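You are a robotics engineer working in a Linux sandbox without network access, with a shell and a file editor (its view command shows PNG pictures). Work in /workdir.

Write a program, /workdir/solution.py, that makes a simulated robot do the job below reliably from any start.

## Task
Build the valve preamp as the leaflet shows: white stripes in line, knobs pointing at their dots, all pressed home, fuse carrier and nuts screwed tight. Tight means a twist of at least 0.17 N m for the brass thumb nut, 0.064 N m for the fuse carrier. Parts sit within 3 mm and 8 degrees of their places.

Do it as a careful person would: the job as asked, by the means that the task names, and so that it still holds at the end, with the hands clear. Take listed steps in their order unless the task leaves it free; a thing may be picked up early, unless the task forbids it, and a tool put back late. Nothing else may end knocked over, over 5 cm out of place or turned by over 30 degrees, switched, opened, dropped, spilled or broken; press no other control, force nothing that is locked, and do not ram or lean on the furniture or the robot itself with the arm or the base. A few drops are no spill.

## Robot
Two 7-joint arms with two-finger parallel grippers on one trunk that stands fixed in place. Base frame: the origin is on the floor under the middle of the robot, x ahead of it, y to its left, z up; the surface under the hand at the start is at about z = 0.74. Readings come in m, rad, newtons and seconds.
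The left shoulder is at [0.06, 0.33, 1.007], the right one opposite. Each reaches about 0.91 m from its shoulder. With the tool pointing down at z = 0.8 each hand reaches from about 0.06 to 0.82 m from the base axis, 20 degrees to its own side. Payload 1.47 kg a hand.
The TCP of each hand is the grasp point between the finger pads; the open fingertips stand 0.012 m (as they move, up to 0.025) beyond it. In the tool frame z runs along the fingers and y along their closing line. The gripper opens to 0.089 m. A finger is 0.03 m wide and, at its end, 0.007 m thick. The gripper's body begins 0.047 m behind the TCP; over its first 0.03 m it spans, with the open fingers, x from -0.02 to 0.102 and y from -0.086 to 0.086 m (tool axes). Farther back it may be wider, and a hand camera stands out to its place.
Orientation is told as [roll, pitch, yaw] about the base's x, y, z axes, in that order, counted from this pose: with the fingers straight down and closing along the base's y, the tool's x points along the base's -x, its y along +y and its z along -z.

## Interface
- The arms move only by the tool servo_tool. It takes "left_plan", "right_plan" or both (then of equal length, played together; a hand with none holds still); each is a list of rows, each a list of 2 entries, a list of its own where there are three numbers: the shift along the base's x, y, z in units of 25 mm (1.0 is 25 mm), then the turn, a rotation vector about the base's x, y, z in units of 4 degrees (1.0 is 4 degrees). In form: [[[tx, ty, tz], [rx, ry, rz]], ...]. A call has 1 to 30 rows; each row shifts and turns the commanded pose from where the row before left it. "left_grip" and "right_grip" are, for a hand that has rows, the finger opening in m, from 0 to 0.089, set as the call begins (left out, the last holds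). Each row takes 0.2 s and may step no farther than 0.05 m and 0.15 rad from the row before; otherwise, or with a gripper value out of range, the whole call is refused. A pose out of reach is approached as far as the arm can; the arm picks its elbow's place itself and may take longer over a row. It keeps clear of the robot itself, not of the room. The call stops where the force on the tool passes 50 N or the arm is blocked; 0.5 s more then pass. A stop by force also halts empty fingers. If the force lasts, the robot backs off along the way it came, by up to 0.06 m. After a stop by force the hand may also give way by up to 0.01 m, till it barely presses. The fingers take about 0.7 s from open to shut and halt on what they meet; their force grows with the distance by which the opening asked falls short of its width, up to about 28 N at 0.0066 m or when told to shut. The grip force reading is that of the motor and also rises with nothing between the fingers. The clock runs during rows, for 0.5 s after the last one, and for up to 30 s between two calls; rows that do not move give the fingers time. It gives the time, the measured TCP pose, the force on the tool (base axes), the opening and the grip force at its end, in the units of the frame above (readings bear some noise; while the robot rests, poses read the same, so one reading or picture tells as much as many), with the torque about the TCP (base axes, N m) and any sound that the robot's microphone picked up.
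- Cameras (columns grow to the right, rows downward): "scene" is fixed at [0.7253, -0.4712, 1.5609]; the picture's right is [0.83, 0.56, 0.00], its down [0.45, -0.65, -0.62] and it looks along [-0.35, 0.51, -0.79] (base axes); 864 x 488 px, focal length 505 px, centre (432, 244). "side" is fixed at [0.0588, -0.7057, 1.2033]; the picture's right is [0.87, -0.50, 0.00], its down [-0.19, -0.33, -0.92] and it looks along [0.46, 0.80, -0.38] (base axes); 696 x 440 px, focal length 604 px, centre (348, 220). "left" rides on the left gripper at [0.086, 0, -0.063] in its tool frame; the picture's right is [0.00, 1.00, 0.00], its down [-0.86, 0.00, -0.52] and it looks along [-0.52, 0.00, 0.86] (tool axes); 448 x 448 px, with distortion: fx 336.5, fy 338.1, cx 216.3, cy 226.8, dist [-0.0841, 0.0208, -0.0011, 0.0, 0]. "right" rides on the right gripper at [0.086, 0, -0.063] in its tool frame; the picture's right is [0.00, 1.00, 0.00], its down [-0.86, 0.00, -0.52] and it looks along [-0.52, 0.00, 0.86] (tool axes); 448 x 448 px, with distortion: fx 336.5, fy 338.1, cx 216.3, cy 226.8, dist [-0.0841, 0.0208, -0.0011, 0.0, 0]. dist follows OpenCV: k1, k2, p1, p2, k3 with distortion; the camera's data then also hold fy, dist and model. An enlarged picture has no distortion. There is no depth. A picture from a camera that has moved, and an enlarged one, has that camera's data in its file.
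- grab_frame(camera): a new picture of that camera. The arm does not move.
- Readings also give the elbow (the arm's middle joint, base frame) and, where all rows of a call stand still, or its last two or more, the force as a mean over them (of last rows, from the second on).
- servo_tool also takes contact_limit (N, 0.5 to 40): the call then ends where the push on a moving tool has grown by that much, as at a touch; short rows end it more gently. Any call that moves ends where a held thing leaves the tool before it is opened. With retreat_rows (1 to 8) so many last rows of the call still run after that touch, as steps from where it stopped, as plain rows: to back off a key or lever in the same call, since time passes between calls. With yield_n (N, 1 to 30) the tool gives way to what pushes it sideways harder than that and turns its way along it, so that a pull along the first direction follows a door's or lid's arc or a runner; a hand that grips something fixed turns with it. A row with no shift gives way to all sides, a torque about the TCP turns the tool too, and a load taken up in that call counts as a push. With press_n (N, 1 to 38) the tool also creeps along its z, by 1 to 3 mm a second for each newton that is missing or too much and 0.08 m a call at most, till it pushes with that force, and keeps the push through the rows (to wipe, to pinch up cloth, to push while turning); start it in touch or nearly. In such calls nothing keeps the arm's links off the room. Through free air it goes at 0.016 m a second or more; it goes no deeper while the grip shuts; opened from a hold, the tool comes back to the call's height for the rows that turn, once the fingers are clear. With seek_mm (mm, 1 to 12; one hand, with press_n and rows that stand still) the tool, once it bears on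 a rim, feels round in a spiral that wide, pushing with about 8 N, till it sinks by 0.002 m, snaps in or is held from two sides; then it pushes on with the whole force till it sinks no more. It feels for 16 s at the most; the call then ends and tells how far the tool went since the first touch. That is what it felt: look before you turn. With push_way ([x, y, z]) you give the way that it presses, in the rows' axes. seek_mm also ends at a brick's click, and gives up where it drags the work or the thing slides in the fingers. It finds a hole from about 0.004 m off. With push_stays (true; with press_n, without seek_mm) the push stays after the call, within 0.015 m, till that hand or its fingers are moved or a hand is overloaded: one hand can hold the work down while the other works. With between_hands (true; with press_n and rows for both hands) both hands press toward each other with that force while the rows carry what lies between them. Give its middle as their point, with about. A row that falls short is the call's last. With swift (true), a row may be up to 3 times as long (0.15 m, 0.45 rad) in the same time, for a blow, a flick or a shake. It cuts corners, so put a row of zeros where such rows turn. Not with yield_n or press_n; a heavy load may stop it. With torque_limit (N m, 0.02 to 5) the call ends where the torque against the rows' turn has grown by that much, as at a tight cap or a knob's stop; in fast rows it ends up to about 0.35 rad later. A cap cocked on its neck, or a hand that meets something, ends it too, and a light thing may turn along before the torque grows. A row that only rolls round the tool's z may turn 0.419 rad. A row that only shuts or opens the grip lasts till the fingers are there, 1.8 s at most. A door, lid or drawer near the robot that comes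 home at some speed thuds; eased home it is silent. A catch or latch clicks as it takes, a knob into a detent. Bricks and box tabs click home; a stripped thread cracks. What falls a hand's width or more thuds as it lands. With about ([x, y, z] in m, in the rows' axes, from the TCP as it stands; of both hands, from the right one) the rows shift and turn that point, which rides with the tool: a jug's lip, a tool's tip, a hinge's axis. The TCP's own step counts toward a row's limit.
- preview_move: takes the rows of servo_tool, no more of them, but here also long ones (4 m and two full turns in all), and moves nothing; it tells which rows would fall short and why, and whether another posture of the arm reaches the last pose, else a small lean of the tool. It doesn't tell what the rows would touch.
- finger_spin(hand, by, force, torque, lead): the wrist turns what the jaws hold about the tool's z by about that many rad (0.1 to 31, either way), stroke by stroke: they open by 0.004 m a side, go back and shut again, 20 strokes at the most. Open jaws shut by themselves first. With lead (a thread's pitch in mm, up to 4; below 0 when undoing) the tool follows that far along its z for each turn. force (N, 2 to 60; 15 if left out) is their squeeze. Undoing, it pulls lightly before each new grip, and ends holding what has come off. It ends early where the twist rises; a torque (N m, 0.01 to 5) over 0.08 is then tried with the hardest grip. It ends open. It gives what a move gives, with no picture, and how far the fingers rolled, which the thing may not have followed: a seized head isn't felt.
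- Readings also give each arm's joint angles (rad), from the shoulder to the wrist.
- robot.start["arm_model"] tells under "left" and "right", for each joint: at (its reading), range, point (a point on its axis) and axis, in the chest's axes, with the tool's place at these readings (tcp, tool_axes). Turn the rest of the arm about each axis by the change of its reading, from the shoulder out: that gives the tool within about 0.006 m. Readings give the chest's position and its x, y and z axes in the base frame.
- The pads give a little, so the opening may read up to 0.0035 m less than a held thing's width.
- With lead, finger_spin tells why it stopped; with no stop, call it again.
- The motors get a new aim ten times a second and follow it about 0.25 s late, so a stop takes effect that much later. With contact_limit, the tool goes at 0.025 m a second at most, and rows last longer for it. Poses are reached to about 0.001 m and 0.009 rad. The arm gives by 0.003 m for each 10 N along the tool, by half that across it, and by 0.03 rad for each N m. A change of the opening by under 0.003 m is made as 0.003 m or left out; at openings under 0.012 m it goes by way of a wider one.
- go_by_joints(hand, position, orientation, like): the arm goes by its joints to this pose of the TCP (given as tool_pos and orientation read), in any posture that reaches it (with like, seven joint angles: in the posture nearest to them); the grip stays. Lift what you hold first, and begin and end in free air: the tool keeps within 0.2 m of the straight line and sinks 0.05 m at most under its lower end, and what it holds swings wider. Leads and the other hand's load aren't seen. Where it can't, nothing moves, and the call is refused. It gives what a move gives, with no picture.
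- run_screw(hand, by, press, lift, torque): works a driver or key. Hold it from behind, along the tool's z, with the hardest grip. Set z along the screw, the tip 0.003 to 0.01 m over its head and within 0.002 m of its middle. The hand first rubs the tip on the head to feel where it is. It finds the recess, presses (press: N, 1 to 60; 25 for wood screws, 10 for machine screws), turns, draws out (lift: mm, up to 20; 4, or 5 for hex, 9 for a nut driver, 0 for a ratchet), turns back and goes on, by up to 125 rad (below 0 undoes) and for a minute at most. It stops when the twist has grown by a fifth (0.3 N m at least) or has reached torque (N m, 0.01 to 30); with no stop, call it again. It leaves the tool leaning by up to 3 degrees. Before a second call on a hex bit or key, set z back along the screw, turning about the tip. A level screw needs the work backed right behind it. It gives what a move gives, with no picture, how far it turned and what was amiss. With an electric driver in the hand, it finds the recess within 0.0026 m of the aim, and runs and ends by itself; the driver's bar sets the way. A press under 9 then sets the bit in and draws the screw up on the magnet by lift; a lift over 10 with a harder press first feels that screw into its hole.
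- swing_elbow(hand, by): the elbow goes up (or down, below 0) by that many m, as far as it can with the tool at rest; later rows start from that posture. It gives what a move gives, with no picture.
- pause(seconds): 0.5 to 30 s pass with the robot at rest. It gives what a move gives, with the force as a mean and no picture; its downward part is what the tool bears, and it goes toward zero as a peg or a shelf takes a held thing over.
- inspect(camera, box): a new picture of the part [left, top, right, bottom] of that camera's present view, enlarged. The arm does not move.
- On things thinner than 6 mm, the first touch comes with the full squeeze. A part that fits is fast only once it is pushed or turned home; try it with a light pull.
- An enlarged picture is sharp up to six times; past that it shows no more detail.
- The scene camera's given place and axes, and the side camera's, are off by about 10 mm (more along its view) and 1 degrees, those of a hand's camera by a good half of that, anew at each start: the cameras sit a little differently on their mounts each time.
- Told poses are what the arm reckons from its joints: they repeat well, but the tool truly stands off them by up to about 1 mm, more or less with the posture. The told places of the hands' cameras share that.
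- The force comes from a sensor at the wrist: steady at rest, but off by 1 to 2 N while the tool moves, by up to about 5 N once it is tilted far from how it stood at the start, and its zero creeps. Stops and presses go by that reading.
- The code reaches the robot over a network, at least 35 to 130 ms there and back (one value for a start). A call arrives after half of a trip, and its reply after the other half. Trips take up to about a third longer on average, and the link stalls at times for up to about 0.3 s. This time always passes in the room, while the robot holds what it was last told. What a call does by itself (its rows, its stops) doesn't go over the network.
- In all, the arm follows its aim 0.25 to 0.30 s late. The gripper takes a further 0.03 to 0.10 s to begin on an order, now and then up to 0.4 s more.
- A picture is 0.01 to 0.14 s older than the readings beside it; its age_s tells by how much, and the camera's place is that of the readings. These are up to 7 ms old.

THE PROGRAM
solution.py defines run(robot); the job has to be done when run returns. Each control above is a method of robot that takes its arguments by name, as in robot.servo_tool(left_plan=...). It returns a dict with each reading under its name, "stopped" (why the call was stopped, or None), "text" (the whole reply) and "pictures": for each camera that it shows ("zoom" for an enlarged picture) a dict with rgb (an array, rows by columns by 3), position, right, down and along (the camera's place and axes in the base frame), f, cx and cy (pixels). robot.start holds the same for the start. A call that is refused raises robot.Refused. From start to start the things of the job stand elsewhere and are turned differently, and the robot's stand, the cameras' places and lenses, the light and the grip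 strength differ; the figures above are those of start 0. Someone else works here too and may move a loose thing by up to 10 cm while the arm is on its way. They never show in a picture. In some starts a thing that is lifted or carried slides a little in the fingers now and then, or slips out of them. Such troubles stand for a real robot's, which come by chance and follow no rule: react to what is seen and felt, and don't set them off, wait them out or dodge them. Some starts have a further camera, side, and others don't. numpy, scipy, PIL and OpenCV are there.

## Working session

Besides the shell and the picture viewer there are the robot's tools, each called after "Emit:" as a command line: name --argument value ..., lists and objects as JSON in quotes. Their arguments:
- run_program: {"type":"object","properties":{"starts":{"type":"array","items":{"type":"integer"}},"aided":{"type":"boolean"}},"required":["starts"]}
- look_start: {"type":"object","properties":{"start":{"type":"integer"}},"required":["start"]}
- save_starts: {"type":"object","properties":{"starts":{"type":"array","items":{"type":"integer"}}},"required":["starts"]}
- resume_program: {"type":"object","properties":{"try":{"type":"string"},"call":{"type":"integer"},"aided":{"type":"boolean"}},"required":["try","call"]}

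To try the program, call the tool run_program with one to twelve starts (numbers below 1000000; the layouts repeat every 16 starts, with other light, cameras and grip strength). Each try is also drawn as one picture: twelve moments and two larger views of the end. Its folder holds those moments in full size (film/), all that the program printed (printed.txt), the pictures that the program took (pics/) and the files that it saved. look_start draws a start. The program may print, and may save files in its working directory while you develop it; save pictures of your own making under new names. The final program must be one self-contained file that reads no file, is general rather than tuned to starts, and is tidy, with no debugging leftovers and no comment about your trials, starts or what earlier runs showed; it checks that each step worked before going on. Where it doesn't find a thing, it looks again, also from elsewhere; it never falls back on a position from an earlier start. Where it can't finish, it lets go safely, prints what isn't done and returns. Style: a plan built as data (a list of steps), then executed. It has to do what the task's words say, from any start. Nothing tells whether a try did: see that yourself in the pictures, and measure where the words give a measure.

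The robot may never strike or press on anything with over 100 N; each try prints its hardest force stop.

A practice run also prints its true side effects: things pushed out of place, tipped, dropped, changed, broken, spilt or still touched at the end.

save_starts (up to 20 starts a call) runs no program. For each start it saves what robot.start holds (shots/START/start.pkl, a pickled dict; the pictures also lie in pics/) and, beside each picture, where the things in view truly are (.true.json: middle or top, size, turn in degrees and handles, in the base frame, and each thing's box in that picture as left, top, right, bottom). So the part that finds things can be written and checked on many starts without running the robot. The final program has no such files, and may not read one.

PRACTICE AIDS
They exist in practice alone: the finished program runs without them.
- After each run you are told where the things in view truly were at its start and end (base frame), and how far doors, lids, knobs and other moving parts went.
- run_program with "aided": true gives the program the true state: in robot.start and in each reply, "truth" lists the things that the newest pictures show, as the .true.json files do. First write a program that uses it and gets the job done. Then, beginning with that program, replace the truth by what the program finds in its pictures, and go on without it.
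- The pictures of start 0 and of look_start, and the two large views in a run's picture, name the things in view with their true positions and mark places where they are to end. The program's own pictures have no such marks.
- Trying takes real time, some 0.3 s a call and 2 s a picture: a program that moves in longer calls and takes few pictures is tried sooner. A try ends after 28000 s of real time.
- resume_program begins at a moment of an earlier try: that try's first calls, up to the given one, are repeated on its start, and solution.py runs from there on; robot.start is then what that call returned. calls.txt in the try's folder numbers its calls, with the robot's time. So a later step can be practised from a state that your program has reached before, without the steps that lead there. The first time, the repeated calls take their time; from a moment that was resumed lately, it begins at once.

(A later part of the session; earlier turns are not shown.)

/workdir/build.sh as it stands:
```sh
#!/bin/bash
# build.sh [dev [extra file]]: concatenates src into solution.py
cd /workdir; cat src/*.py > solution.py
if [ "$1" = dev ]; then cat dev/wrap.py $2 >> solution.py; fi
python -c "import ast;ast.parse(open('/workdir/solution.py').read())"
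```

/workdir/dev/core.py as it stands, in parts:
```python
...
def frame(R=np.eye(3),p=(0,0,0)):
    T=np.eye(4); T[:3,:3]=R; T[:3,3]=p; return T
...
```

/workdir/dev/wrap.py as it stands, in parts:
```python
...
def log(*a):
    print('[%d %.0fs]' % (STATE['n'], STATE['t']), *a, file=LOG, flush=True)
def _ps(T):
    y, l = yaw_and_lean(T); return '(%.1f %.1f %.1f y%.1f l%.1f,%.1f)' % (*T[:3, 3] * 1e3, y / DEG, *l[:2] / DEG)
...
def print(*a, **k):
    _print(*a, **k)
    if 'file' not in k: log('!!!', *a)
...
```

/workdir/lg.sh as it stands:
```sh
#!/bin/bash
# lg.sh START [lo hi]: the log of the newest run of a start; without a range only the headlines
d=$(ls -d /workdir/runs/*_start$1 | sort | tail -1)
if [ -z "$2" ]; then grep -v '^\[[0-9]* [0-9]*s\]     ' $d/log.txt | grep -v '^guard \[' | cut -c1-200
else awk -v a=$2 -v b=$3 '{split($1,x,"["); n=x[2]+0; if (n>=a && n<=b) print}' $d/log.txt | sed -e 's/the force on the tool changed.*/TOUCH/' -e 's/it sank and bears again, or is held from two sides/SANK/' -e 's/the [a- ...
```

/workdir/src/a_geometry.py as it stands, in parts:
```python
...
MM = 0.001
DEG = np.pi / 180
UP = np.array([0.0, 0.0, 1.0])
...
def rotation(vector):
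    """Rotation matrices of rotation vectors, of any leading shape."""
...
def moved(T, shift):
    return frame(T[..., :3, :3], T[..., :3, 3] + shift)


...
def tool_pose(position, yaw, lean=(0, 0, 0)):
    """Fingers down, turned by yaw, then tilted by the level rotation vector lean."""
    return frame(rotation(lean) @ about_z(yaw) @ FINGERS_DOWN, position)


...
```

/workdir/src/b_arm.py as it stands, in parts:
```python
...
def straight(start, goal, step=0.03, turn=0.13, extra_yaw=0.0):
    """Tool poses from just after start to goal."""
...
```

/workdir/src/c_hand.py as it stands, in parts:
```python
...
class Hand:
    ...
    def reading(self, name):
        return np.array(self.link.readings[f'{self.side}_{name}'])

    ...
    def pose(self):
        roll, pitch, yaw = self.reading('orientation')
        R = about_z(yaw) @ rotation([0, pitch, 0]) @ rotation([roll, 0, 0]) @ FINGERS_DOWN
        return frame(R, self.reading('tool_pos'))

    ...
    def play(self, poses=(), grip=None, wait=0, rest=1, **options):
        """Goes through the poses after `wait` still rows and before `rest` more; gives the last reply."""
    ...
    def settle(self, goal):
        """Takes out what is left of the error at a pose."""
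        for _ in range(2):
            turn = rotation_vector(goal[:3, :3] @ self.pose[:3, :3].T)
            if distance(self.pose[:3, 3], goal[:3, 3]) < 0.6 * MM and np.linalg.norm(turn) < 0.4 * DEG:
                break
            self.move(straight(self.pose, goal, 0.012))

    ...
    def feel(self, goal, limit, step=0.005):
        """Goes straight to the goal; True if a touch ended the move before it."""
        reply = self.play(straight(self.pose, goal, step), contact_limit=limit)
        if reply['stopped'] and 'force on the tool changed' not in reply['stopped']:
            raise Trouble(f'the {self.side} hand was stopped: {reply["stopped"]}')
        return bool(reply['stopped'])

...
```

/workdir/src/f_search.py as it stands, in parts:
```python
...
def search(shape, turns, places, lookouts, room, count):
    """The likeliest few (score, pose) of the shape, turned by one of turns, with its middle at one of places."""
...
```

```bash
cd /workdir && cat > fits.sh <<'E'
#!/bin/bash
# fits.sh RUNPREFIX: one line per step with the presses
python - "$@" <<'P'
import sys,glob,re
for d in sorted(glob.glob('/workdir/runs/'+sys.argv[1]+'*')):
    print(d.split('/')[-1]); o=''; z=0
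    for l in open(d+'/log.txt'):
        if '=== STEP' in l: o+=' | '+l.split()[-1]+':'
        elif 'carry put' in l: z=float(l.split('(')[1].split()[2]); 
        elif 'servo' in l and ('press_n' in l or "'contact_limit': 3}" in l or "'contact_limit': 2.5" in l):
            zz=float(l.split('(')[1].split()[2])-z; k='S' if 'seek' in l else 'p'+re.search(r"press_n': (\d+)",l)[1]+'@' if 'press_n' in l else 'h' if '2.5' in l.split('(')[0] else 't'
            o+=' %s%.0f%s%s'%(k,zz,'*' if 'snap' in l else '','!' if 'passed' in l else '')
        elif '!!!' in l: o+=' <%s>'%l.split(': ')[-1].strip()[:40]
    print('  ',o)
P
E
chmod +x fits.sh; ./fits.sh 029
```

```text
029_start13
    | V1: t12 S-3* | V2: t11 S0* | V3: t11 S-1* | V1: | V2: | C1: t11 S-1* | C2: t10 S-2* | T1: h9 h12 h9 h-1 t8 S-26* | F1: h-0 h4 t17 S0 | GAIN: t1 p15@1 p25@-1* | TONE: t2 p15@1 p25@-1* | LEVEL: t2 p15@1 p25@0* | guard: t-1 | nut: t-0 <the left hand fell short> <the left hand fell short> <the left hand fell short> <the left hand fell short> <the left hand fell short> | nut: t6 S0 <[1907 3662s] !!! The preamp is built.>
029_start2
    | V1: t12 S-1* | V2: t12 S-0* | V3: t11 S-1* | V1: | V2: | C1: t9 S-0* | C2: t10 S-0* | T1: h12 h14 h13 h13 h14 h7 t8 S-10* | F1: h-0 h6 t0 <the left hand fell short> | GAIN: t3 S1 p15@0 p25@-4* | TONE: t2 p15@1 p25@-2* | LEVEL: t11 S-0* | guard: t-1 | nut: t4 S1 <the left hand fell short> <the left hand fell short> <the left hand fell short> <the left hand fell short> | nut: t0 <the left hand fell short> <the left hand fell short> <the left hand fell short> <[1890 3680s] !!! The preamp is built.>
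029_start4
    | V1: t10 S5 t35 p12@34 p22@31! p30@30* | V2: t10 S0* | V3: t11 S-1* | V1: | V2: | C1: t10 S-1* | C2: t10 S-2* | T1: h10 h12 h13 h12 h10 h10 h0 t10 S5 t42 p12@42 p22@38* | F1: h9 t17 S-0 | GAIN: t2 p15@2 p25@-2* | TONE: t3 S1* | LEVEL: t3 S0* | guard: t1 | nut: t-0 | nut: t-0 <the left hand fell short> <the left hand fell short> <[1540 3140s] !!! The preamp is built.>
029_start6
    | V1: t11 S-1* | V2: t10 S-1* | V3: t11 S-2* | V1: | V2: | C1: t10 S-1* | C2: t9 S0* | T1: h-2 h-1 t11 S-11* | F1: t-0 <the left hand fell short> <the left hand fell short> | GAIN: t2 p15@1 p25@-0* | TONE: t2 p15@2 p25@-1* | LEVEL: t1 p15@1 p25@-3* | guard: t1 | nut: t3 S-2 <row 1 steps farther than a row can; noth> <the held thing left the tool; the comman> <the right hand fell short> | nut: t2 <[1782 3358s] !!! The preamp is built.>
```

```bash
cd /workdir && cat > exp/x1.py <<'E'
def experiment(b):
    h = b.hands[0]
    foot = np.array([.4562, -.0660, .803 + .023])
    top = tool_pose((.4562, -.0650, .894), -74.3 * DEG)
    def out():
        h.play(straight(h.pose, moved(h.pose, .02 * UP), 0.004), yield_n=2)
        h.play(straight(h.pose, moved(h.pose, .02 * UP), 0.004), yield_n=2)
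        for k in range(4):
            h.play(straight(h.pose, top, 0.004))
            if abs(h.pose[2, 3] - top[2, 3]) < 0.002: break
    for dx, dy, rx, ry, rz in [(0,0,0,0,0),(0,0,1.5,0,0),(0,0,-1.5,0,0),(0,0,0,1.5,0),(0,0,0,-1.5,0),(1.5,0,.7,0,4),(0,1.5,.7,.7,-4),(-1.5,0,0,.7,0),(0,-1.5,1,0,0),(2,2,2,-2,0)]:
        E = frame(rotation(np.array([rx, ry, rz]) * DEG), foot + [dx * MM, dy * MM, 0]) @ frame(p=-foot)
        aim = E @ top
        h.play([aim], rest=2); h.settle(aim)
        h.feel(moved(h.pose, -0.04 * UP), 7, 0.003)
        z0 = h.pose[2, 3]; res = []; b.link.snapped = False
        if z0 > .8712 + .0075 - 0 or True:
            pass
        for k in range(6):
            r = h.play(straight(h.pose, moved(h.pose, -0.006 * UP), .002), yield_n=1.5)
            res.append('%.1f/%.0f/%.0f' % ((h.pose[2, 3] - z0) * 1e3, h.reading('contact_force')[2], np.hypot(*h.reading('contact_force')[:2])))
            if b.link.snapped or h.reading('contact_force')[2] > 33: break
        log('#', dx, dy, rx, ry, rz, 'touch %.1f' % (z0 * 1e3), *res, b.link.snapped, _ps(h.pose))
        out()
E
cd dev && python resume.py 022_start4 119 exp/x1.py
```

```text
scene of call 93 fitted 0 -> 022_start4
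```

Emit:
resume_program --try "022_start4" --call 119 --aided true

```text
start 4: the program ran to its end; ended at 489 s after 119 calls; force stops 0; side effects: preamp valve is still touched; picture: runs/031_start4/film.png
truly, at the start (base frame, m): preamp chassis middle [0.513, 0.005, 0.834], turned 91.0 degrees; black valve guard middle [0.506, -0.392, 0.766], turned 0.0 degrees; small valve middle [0.47, 0.188, 0.791], turned -90.0 degrees; small valve middle [0.61, 0.187, 0.791], turned -90.0 degrees; large valve middle [0.54, 0.188, 0.799], turned -90.0 degrees; red input transformer middle [0.37, 0.011, 0.769], turned -135.0 degrees; blue capacitor middle [0.467, -0.252, 0.793], turned -90.0 degrees; screening can middle [0.658, 0.283, 0.771], turned -150.0 degrees; brass thumb nut middle [0.367, 0.287, 0.76], turned 30.0 degrees; blue capacitor middle [0.537, -0.252, 0.793], turned -90.0 degrees; screening can middle [0.404, 0.341, 0.771], turned -93.0 degrees; brass thumb nut middle [0.5, 0.322, 0.76], turned 35.0 degrees; fuse carrier middle [0.417, -0.176, 0.761], turned 55.0 degrees; red pointer knob middle [0.496, -0.345, 0.761], turned -2.0 degrees; blue pointer knob middle [0.555, -0.322, 0.761], turned 132.0 degrees; yellow pointer knob middle [0.35, -0.335, 0.761], turned 131.0 degrees
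truly, at the end (base frame, m): preamp chassis middle [0.513, 0.005, 0.834], turned 90.0 degrees; black valve guard middle [0.505, -0.392, 0.766], turned 0.0 degrees; small valve middle [0.456, -0.067, 0.864], turned 90.0 degrees; small valve middle [0.61, 0.187, 0.791], turned -90.0 degrees; large valve middle [0.54, 0.188, 0.799], turned -90.0 degrees; red input transformer middle [0.37, 0.01, 0.769], turned -135.0 degrees; blue capacitor middle [0.466, -0.252, 0.793], turned -90.0 degrees; screening can middle [0.658, 0.282, 0.771], turned -150.0 degrees; brass thumb nut middle [0.367, 0.287, 0.76], turned 30.0 degrees; blue capacitor middle [0.536, -0.252, 0.793], turned -90.0 degrees; screening can middle [0.404, 0.341, 0.771], turned -93.0 degrees; brass thumb nut middle [0.5, 0.322, 0.76], turned 35.0 degrees; fuse carrier middle [0.417, -0.176, 0.761], turned 55.0 degrees; red pointer knob middle [0.496, -0.345, 0.761], turned -2.0 degrees; blue pointer knob middle [0.555, -0.322, 0.761], turned 132.0 degrees; yellow pointer knob middle [0.35, -0.335, 0.761], turned 131.0 degrees
```

```bash
cd /workdir && ./lg.sh 4
```

```text
[128 302s] # 0 0 0 0 0 touch 877.0 0.0/4/1 -0.3/8/2 -1.1/11/2 -1.8/15/2 -5.8/19/2 True (455.8 -64.7 871.2 y-74.1 l0.1,-0.5)
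[141 324s] # 0 0 1.5 0 0 touch 877.5 0.0/4/1 -0.4/8/0 -1.0/11/0 -1.6/16/1 -2.3/20/1 -6.3/21/1 True (455.8 -66.6 871.2 y-74.4 l0.9,-0.8)
[154 345s] # 0 0 -1.5 0 0 touch 876.2 0.0/4/0 -0.8/7/2 -1.3/11/2 -1.9/15/2 -5.8/18/1 True (455.9 -64.0 870.4 y-74.5 l-2.0,-0.3)
[167 367s] # 0 0 0 1.5 0 touch 883.0 0.0/5/1 0.0/9/1 0.0/12/3 -0.1/16/3 0.2/18/5 0.2/23/4 False (457.2 -65.1 883.2 y-74.2 l-0.1,0.8)
[179 387s] # 0 0 0 -1.5 0 touch 876.2 -0.1/2/2 -0.9/6/3 -1.5/10/2 -2.2/14/2 -6.0/16/2 True (454.1 -64.4 870.2 y-74.5 l-0.7,-1.7)
[190 406s] # 1.5 0 0.7 0 4 touch 881.9 -1.5/3/1 -5.4/6/1 -6.8/9/1 -7.4/13/1 -8.2/15/1 -12.1/19/3 True (456.5 -65.0 869.8 y-70.2 l0.3,-0.1)
[202 426s] # 0 1.5 0.7 0.7 -4 touch 882.7 -0.1/4/0 -0.1/8/0 -0.1/10/3 -0.1/14/3 -0.3/17/4 -0.3/22/4 False (456.7 -63.1 882.4 y-78.6 l0.5,0.4)
[212 444s] # -1.5 0 0 0.7 0 touch 874.9 0.1/4/1 -0.5/7/2 -1.0/11/2 -1.7/12/3 -5.7/16/3 True (456.0 -65.1 869.2 y-74.2 l-0.1,0.3)
[224 464s] # 0 -1.5 1 0 0 touch 875.8 -0.1/3/2 -0.9/7/1 -1.8/9/2 -2.3/11/4 -6.4/12/3 True (455.9 -66.4 869.4 y-74.2 l0.9,-0.4)
[235 483s] # 2 2 2 -2 0 touch 882.2 0.0/3/1 0.0/9/0 -0.5/13/1 -0.5/18/1 -0.2/22/0 -0.4/26/0 False (454.6 -64.4 881.8 y-74.5 l1.8,-2.6)
```

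```bash
cd /workdir; ls; wc -l src/*; cat build.sh; cat src/a_geometry.py src/b_arm.py
```

```text
build.sh
data
dev
ds.py
exp
fits.sh
last.sh
lg.sh
mk.sh
mont.py
pics
runs
short.sh
shots
solution.py
src
start0
v
  113 src/a_geometry.py
  186 src/b_arm.py
  168 src/c_hand.py
  168 src/d_sight.py
  164 src/e_shapes.py
   90 src/f_search.py
  230 src/g_scene.py
  260 src/h_plan.py
  190 src/i_look.py
  306 src/j_job.py
 1875 total
#!/bin/bash
# build.sh [dev [extra file]]: concatenates src into solution.py
cd /workdir; cat src/*.py > solution.py
if [ "$1" = dev ]; then cat dev/wrap.py $2 >> solution.py; fi
python -c "import ast;ast.parse(open('/workdir/solution.py').read())"
"""Builds the valve preamp shown on the leaflet with a two-armed robot.

The hand cameras are calibrated on the chassis, then used to find every part. Each step of
PLAN brings one part to its place, by way of other resting places where the part has to be
stood up or passed to the other arm, and is checked by touch, sound and sight.
"""
import re
from dataclasses import dataclass, replace
from itertools import chain

import cv2
import numpy as np
from scipy import ndimage

# ---------------------------------------------------------------- geometry

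MM = 0.001
DEG = np.pi / 180
UP = np.array([0.0, 0.0, 1.0])
DOWN = [0.0, 0.0, -1.0]
FINGERS_DOWN = np.diag([-1.0, 1.0, -1.0])


def unit(v):
    return v / (np.linalg.norm(v, axis=-1, keepdims=True) + 1e-12)


def wrap(angle):
    return (angle + np.pi) % (2 * np.pi) - np.pi


def ramp(x, low, high):
    return np.clip((x - low) / (high - low), 0, 1)


def rotation(vector):
    """Rotation matrices of rotation vectors, of any leading shape."""
    v = np.asarray(vector, float)
    angle = np.linalg.norm(v, axis=-1)[..., None, None] + 1e-12
    k = np.zeros(v.shape + (3,))
    k[..., 2, 1], k[..., 0, 2], k[..., 1, 0] = v[..., 0], v[..., 1], v[..., 2]
    k = (k - np.swapaxes(k, -1, -2)) / angle
    return np.eye(3) + np.sin(angle) * k + (1 - np.cos(angle)) * (k @ k)


def rotation_vector(R):
    """The inverse of rotation, for turns short of half a turn."""
    v = np.stack([R[..., 2, 1] - R[..., 1, 2], R[..., 0, 2] - R[..., 2, 0], R[..., 1, 0] - R[..., 0, 1]], -1)
    angle = np.arctan2(np.linalg.norm(v, axis=-1), np.trace(R, axis1=-2, axis2=-1) - 1)
    return unit(v) * angle[..., None]


def about_z(angle):
    return rotation(np.asarray(angle, float)[..., None] * UP)


def swing(a, b):
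    """The shortest rotation that takes the unit vector a to b."""
    normal = np.cross(a, b) + [1e-9, 0, 0]
    angle = np.arctan2(np.linalg.norm(normal, axis=-1), np.sum(a * b, -1))
    return rotation(unit(normal) * angle[..., None])


def frame(R=np.eye(3), p=(0, 0, 0)):
    p = np.asarray(p, float)
    T = np.zeros(np.broadcast_shapes(R.shape[:-2], p.shape[:-1]) + (4, 4))
    T[..., :3, :3], T[..., :3, 3], T[..., 3, 3] = R, p, 1
    return T


def level(x, y, z, yaw):
    return frame(about_z(yaw), (x, y, z))


def inverse(T):
    R = np.swapaxes(T[..., :3, :3], -1, -2)
    return frame(R, -(R @ T[..., :3, 3:])[..., 0])


def moved(T, shift):
    return frame(T[..., :3, :3], T[..., :3, 3] + shift)


def apply(T, points):
    """Points (n, 3) through one frame or a stack of frames."""
    return np.asarray(points) @ np.swapaxes(T[..., :3, :3], -1, -2) + T[..., None, :3, 3]


def point(T, *local):
    return T[..., :3, :3] @ np.array(local, float) + T[..., :3, 3]


def heading(T):
    return np.arctan2(T[..., 1, 0], T[..., 0, 0])


def distance(a, b):
    return np.linalg.norm(np.subtract(a, b), axis=-1)


def tool_pose(position, yaw, lean=(0, 0, 0)):
    """Fingers down, turned by yaw, then tilted by the level rotation vector lean."""
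    return frame(rotation(lean) @ about_z(yaw) @ FINGERS_DOWN, position)


def yaw_and_lean(T):
    tilt = swing(-UP, T[..., :3, 2])
    return heading(np.swapaxes(tilt, -1, -2) @ T[..., :3, :3] @ FINGERS_DOWN), rotation_vector(tilt)


def tilt_of(T):
    """The angle of a tool's fingers from straight down."""
    return np.arccos(np.clip(-T[..., 2, 2], -1, 1))


# ---------------------------------------------------------------- the arm and the room it needs

TABLE = 0.74
MAT = TABLE + 0.012
HOME_POSTURE = np.array([-0.5, -0.5, 0.0, 2.0, 0.0, 1.64, 0.0])
FULL_OPENING = 0.089
PAD_HALF_WIDTH = 0.016
PAD_LENGTH = 0.037
CAMERA_MOUNT = frame(np.array([[0, 1, 0], [-0.8552, 0, -0.5183], [-0.5183, 0, 0.8552]]).T, (0.086, 0, -0.063))


class Arm:
    """Kinematics of one arm; follow() moves the joints the way the servo does."""

    def __init__(self, model, chest):
        self.at = np.array(model['at'])
        self.low, self.high = np.array(model['range']).T
        self.points = np.array(model['point'])
        self.axes = unit(np.array(model['axis']))
        self.tool = frame(np.array(model['tool_axes']).T, model['tcp'])
        self.chest = chest
        self.shoulder = point(chest, *self.points[0])

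    def forward(self, q):
        """The tool's frame, and a point and the axis of each joint."""
        R = rotation((q - self.at)[:, None] * self.axes)
        links = frame(R, self.points - (R @ self.points[..., None])[..., 0])
        links[0] = self.chest @ links[0]
        for j in range(1, 7):
            links[j] = links[j - 1] @ links[j]
        points = (links[:, :3, :3] @ self.points[..., None])[..., 0] + links[:, :3, 3]
        return links[-1] @ self.tool, points, (links[:, :3, :3] @ self.axes[..., None])[..., 0]

    def follow(self, q, poses, room):
        """The joints at the end of these tool poses, or None if the arm can't go that way."""
        low, high = np.minimum(self.low + 0.12, q - 0.03), np.maximum(self.high - 0.12, q + 0.03)
        forearm = []
        for goal in poses:
            for _ in range(6):
                T, points, axes = self.forward(q)
                error = np.r_[goal[:3, 3] - T[:3, 3], 0.3 * rotation_vector(goal[:3, :3] @ T[:3, :3].T)]
                if np.linalg.norm(error) < 1.5 * MM:
                    break
                J = np.c_[np.cross(axes, T[:3, 3] - points), 0.3 * axes]
                q = q + np.clip(J @ np.linalg.solve(J.T @ J + 1e-4 * np.eye(6), error), -0.2, 0.2)
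            else:
                return None
            if np.any(q < low) or np.any(q > high):
                return None
            forearm.append(np.linspace(points[3], points[5], 5))
        return None if room.overlap(np.array(forearm), 0.065).any() else q

    def spare_reach(self, T):
        """How much farther the arm could stretch, cross to the other arm's side, or come toward the trunk."""
        along = T[..., :3, 2]
        wrist = T[..., :3, 3] - 0.247 * along
        axial = np.sum((wrist - self.shoulder) * along, -1)
        radial = distance(wrist - axial[..., None] * along, self.shoulder)
        side = np.sign(self.shoulder[1])
        crossing = 0.27 + np.minimum(side * wrist[..., 1], side * T[..., 1, 3])
        trunk = distance(wrist, np.clip(wrist, *np.sort([self.shoulder, self.shoulder * [1, -1, 1]], 0))) - 0.17
        return np.min([0.649 - np.hypot(axial, radial - 0.076), crossing, trunk], 0)


def finger_angle(opening):
    return np.arcsin((opening / 2 - 0.009) / 0.055)


def tip_depth(opening):
    """How far the fingertips stand beyond the TCP."""
    return 0.055 * np.cos(finger_angle(opening)) - 0.030


def grid(*axes):
    return np.stack(np.meshgrid(*axes, indexing='ij'), -1).reshape(-1, len(axes))


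def finger_balls(opening):
    """Rows of x, y, z, radius in the tool's frame that cover both fingers."""
    face, tip, bend = opening / 2, tip_depth(opening), finger_angle(opening) + 24.5 * DEG
    elbow = np.array([0, 0.035 + 0.052 * np.sin(bend), -0.091 + 0.052 * np.cos(bend), 0.009])
    finger = np.vstack([
        grid([-PAD_HALF_WIDTH, PAD_HALF_WIDTH], [face, face + 0.007], [tip], [0]),
        grid(np.linspace(-0.0125, 0.0125, 5), [face + 0.0035], [tip - 0.0035], [0.0035]),
        grid([-0.0125, 0.0125], [face + 0.0035], tip - np.array([0.012, 0.023, 0.035]), [0.0035]),
        grid([-0.0065, 0, 0.0065], [face + 0.010], tip - np.array([0.0135, 0.025, 0.037]), [0.0035]),
        np.linspace([0, face + 0.011, tip - 0.045, 0.009], elbow, 6),
        np.linspace(elbow, [0, 0.035, -0.091, 0.009], 4)[1:3]])
    return np.vstack([finger, finger * [1, -1, 1, 1]])


HOUSING_BALLS = np.vstack([
    grid([-0.015, 0, 0.015], np.linspace(-0.039, 0.039, 5), [-0.056], [0.013]),
    grid([-0.012, 0.012], [-0.03, 0, 0.03], [-0.085, -0.12], [0.023]),
    grid([-0.05], [-0.011, 0.011], [-0.088, -0.112], [0.011]),
    grid([0.082, 0.099], [-0.009, 0.009], [-0.08], [0.015]),
    [[0.094, 0, -0.072, 0.014], [0.094, 0, -0.092, 0.016], [0.06, 0, -0.105, 0.014]],
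    grid([0], [0], [-0.16, -0.2, -0.25], [0.055])])


def hand_balls(opening):
    return np.vstack([finger_balls(opening), HOUSING_BALLS])


def prism(T, half_x, half_y, top, rounding=0.0, slope=0.0):
    """A solid with upright sides, from the table up to a top that may rise along its x."""
    return [T[0, 3], T[1, 3], heading(T), half_x, half_y, rounding, top, slope]


STRAY_THINGS = prism(np.eye(4), 2, 2, MAT + 0.05)


class Room:
    """Everything on the table as prisms, so that the way straight up is always free."""

    def __init__(self, prisms):
        self.prisms = np.array(prisms, np.float32).reshape(-1, 8)

    def overlap(self, points, radius=0.0):
        """How far balls at these points would have to rise to be clear of everything."""
        shape = np.shape(points)[:-1]
        if not np.size(points):
            return np.zeros(shape)
        x, y, z = np.reshape(points, (-1, 3)).T.astype(np.float32)
        radius = np.broadcast_to(np.float32(radius), shape).ravel()
        bottom, widest = z - radius, radius.max()
        rise = np.maximum(np.float32(TABLE) - bottom, 0)
        reach = np.hypot(*self.prisms[:, 3:5].T) + self.prisms[:, 5] + widest
        close = np.all((self.prisms[:, :2] + reach[:, None] > [x.min(), y.min()])
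                       & (self.prisms[:, :2] - reach[:, None] < [x.max(), y.max()]), 1)
        for (cx, cy, yaw, half_x, half_y, rounding, top, slope), far in zip(self.prisms[close], reach[close]):
            k = np.flatnonzero((bottom < top + slope * (half_x + widest)) & (abs(x - cx) < far) & (abs(y - cy) < far))
            if len(k):
                c, s, dx, dy = np.cos(yaw), np.sin(yaw), x[k] - cx, y[k] - cy
                u, v = dx * c + dy * s, dy * c - dx * s
                gap = np.hypot(np.maximum(abs(u) - half_x, 0), np.maximum(abs(v) - half_y, 0)) - rounding
                bulge = np.sqrt(np.maximum(radius[k] ** 2 - np.maximum(gap, 0) ** 2, 0) * (1 + slope ** 2))
                needed = top + slope * np.clip(u, -half_x, half_x) + bulge - z[k]
                rise[k] = np.maximum(rise[k], needed * (gap <= radius[k]))
        return rise.reshape(shape)

    def height(self, points):
        """The height of what is uppermost at these places."""
        return self.overlap(points * [1, 1, 0])

    def lift(self, T, balls, margin):
        """How far each frame of T would have to rise for its balls (x, y, z, radius) to keep this margin."""
        return self.overlap(apply(T, balls[..., :3]), balls[..., 3] + margin).max(-1)

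    def in_sight(self, points, eye):
        """Which of the points can be seen from the eye."""
        steps = np.r_[0.003, 0.006, np.arange(0.01, 0.2, 0.008)][:, None, None]
        return self.overlap(points + np.minimum(steps, distance(eye, points)[:, None]) * unit(eye - points)).max(0) == 0


def straight(start, goal, step=0.03, turn=0.13, extra_yaw=0.0):
    """Tool poses from just after start to goal."""
    (yaw, lean), (goal_yaw, goal_lean) = yaw_and_lean(start), yaw_and_lean(goal)
    spin = wrap(goal_yaw - yaw) + extra_yaw
    count = int(max(distance(start[:3, 3], goal[:3, 3]) / step, (abs(spin) + distance(lean, goal_lean)) / turn)) + 1
    t = np.arange(1, count + 1) / count
    position = start[:3, 3] + t[:, None] * (goal[:3, 3] - start[:3, 3])
    return tool_pose(position, yaw + t * spin, lean + t[:, None] * (goal_lean - lean))


def route(arm, q, start, goal, balls, room):
    """Tool poses over the room's things from start to goal and the joints there, or None."""
    spin = wrap(yaw_and_lean(goal)[0] - yaw_and_lean(start)[0])
    middle = (start[:3, 3] + goal[:3, 3]) / 2
    inward = unit((arm.shoulder - middle) * [1, 0.5, 0])
    for bulge in (0, 0.08, -0.08, 0.16):
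        for extra_yaw in (0, -2 * np.pi * np.sign(spin)):
            line = np.concatenate([start[None], straight(start, goal, 0.02, 0.11, extra_yaw)])
            line = moved(line, bulge * np.sin(np.linspace(0, np.pi, len(line)))[:, None] * inward)
            lift = np.maximum(room.lift(line, balls, 0.018), Room([STRAY_THINGS]).lift(line, balls, 0))
            height = ndimage.maximum_filter1d(line[:, 2, 3] + lift, 3)
            line[:, 2, 3] = np.minimum(np.maximum.accumulate(height), np.maximum.accumulate(height[::-1])[::-1])
            corners = [start, *line, goal]
            poses = np.concatenate([straight(a, b) for a, b in zip(corners, corners[1:])])
            if arm.spare_reach(poses).min() > 0.005:
                end = arm.follow(q, poses, room)
                if end is not None:
                    return poses, end
    return None
```

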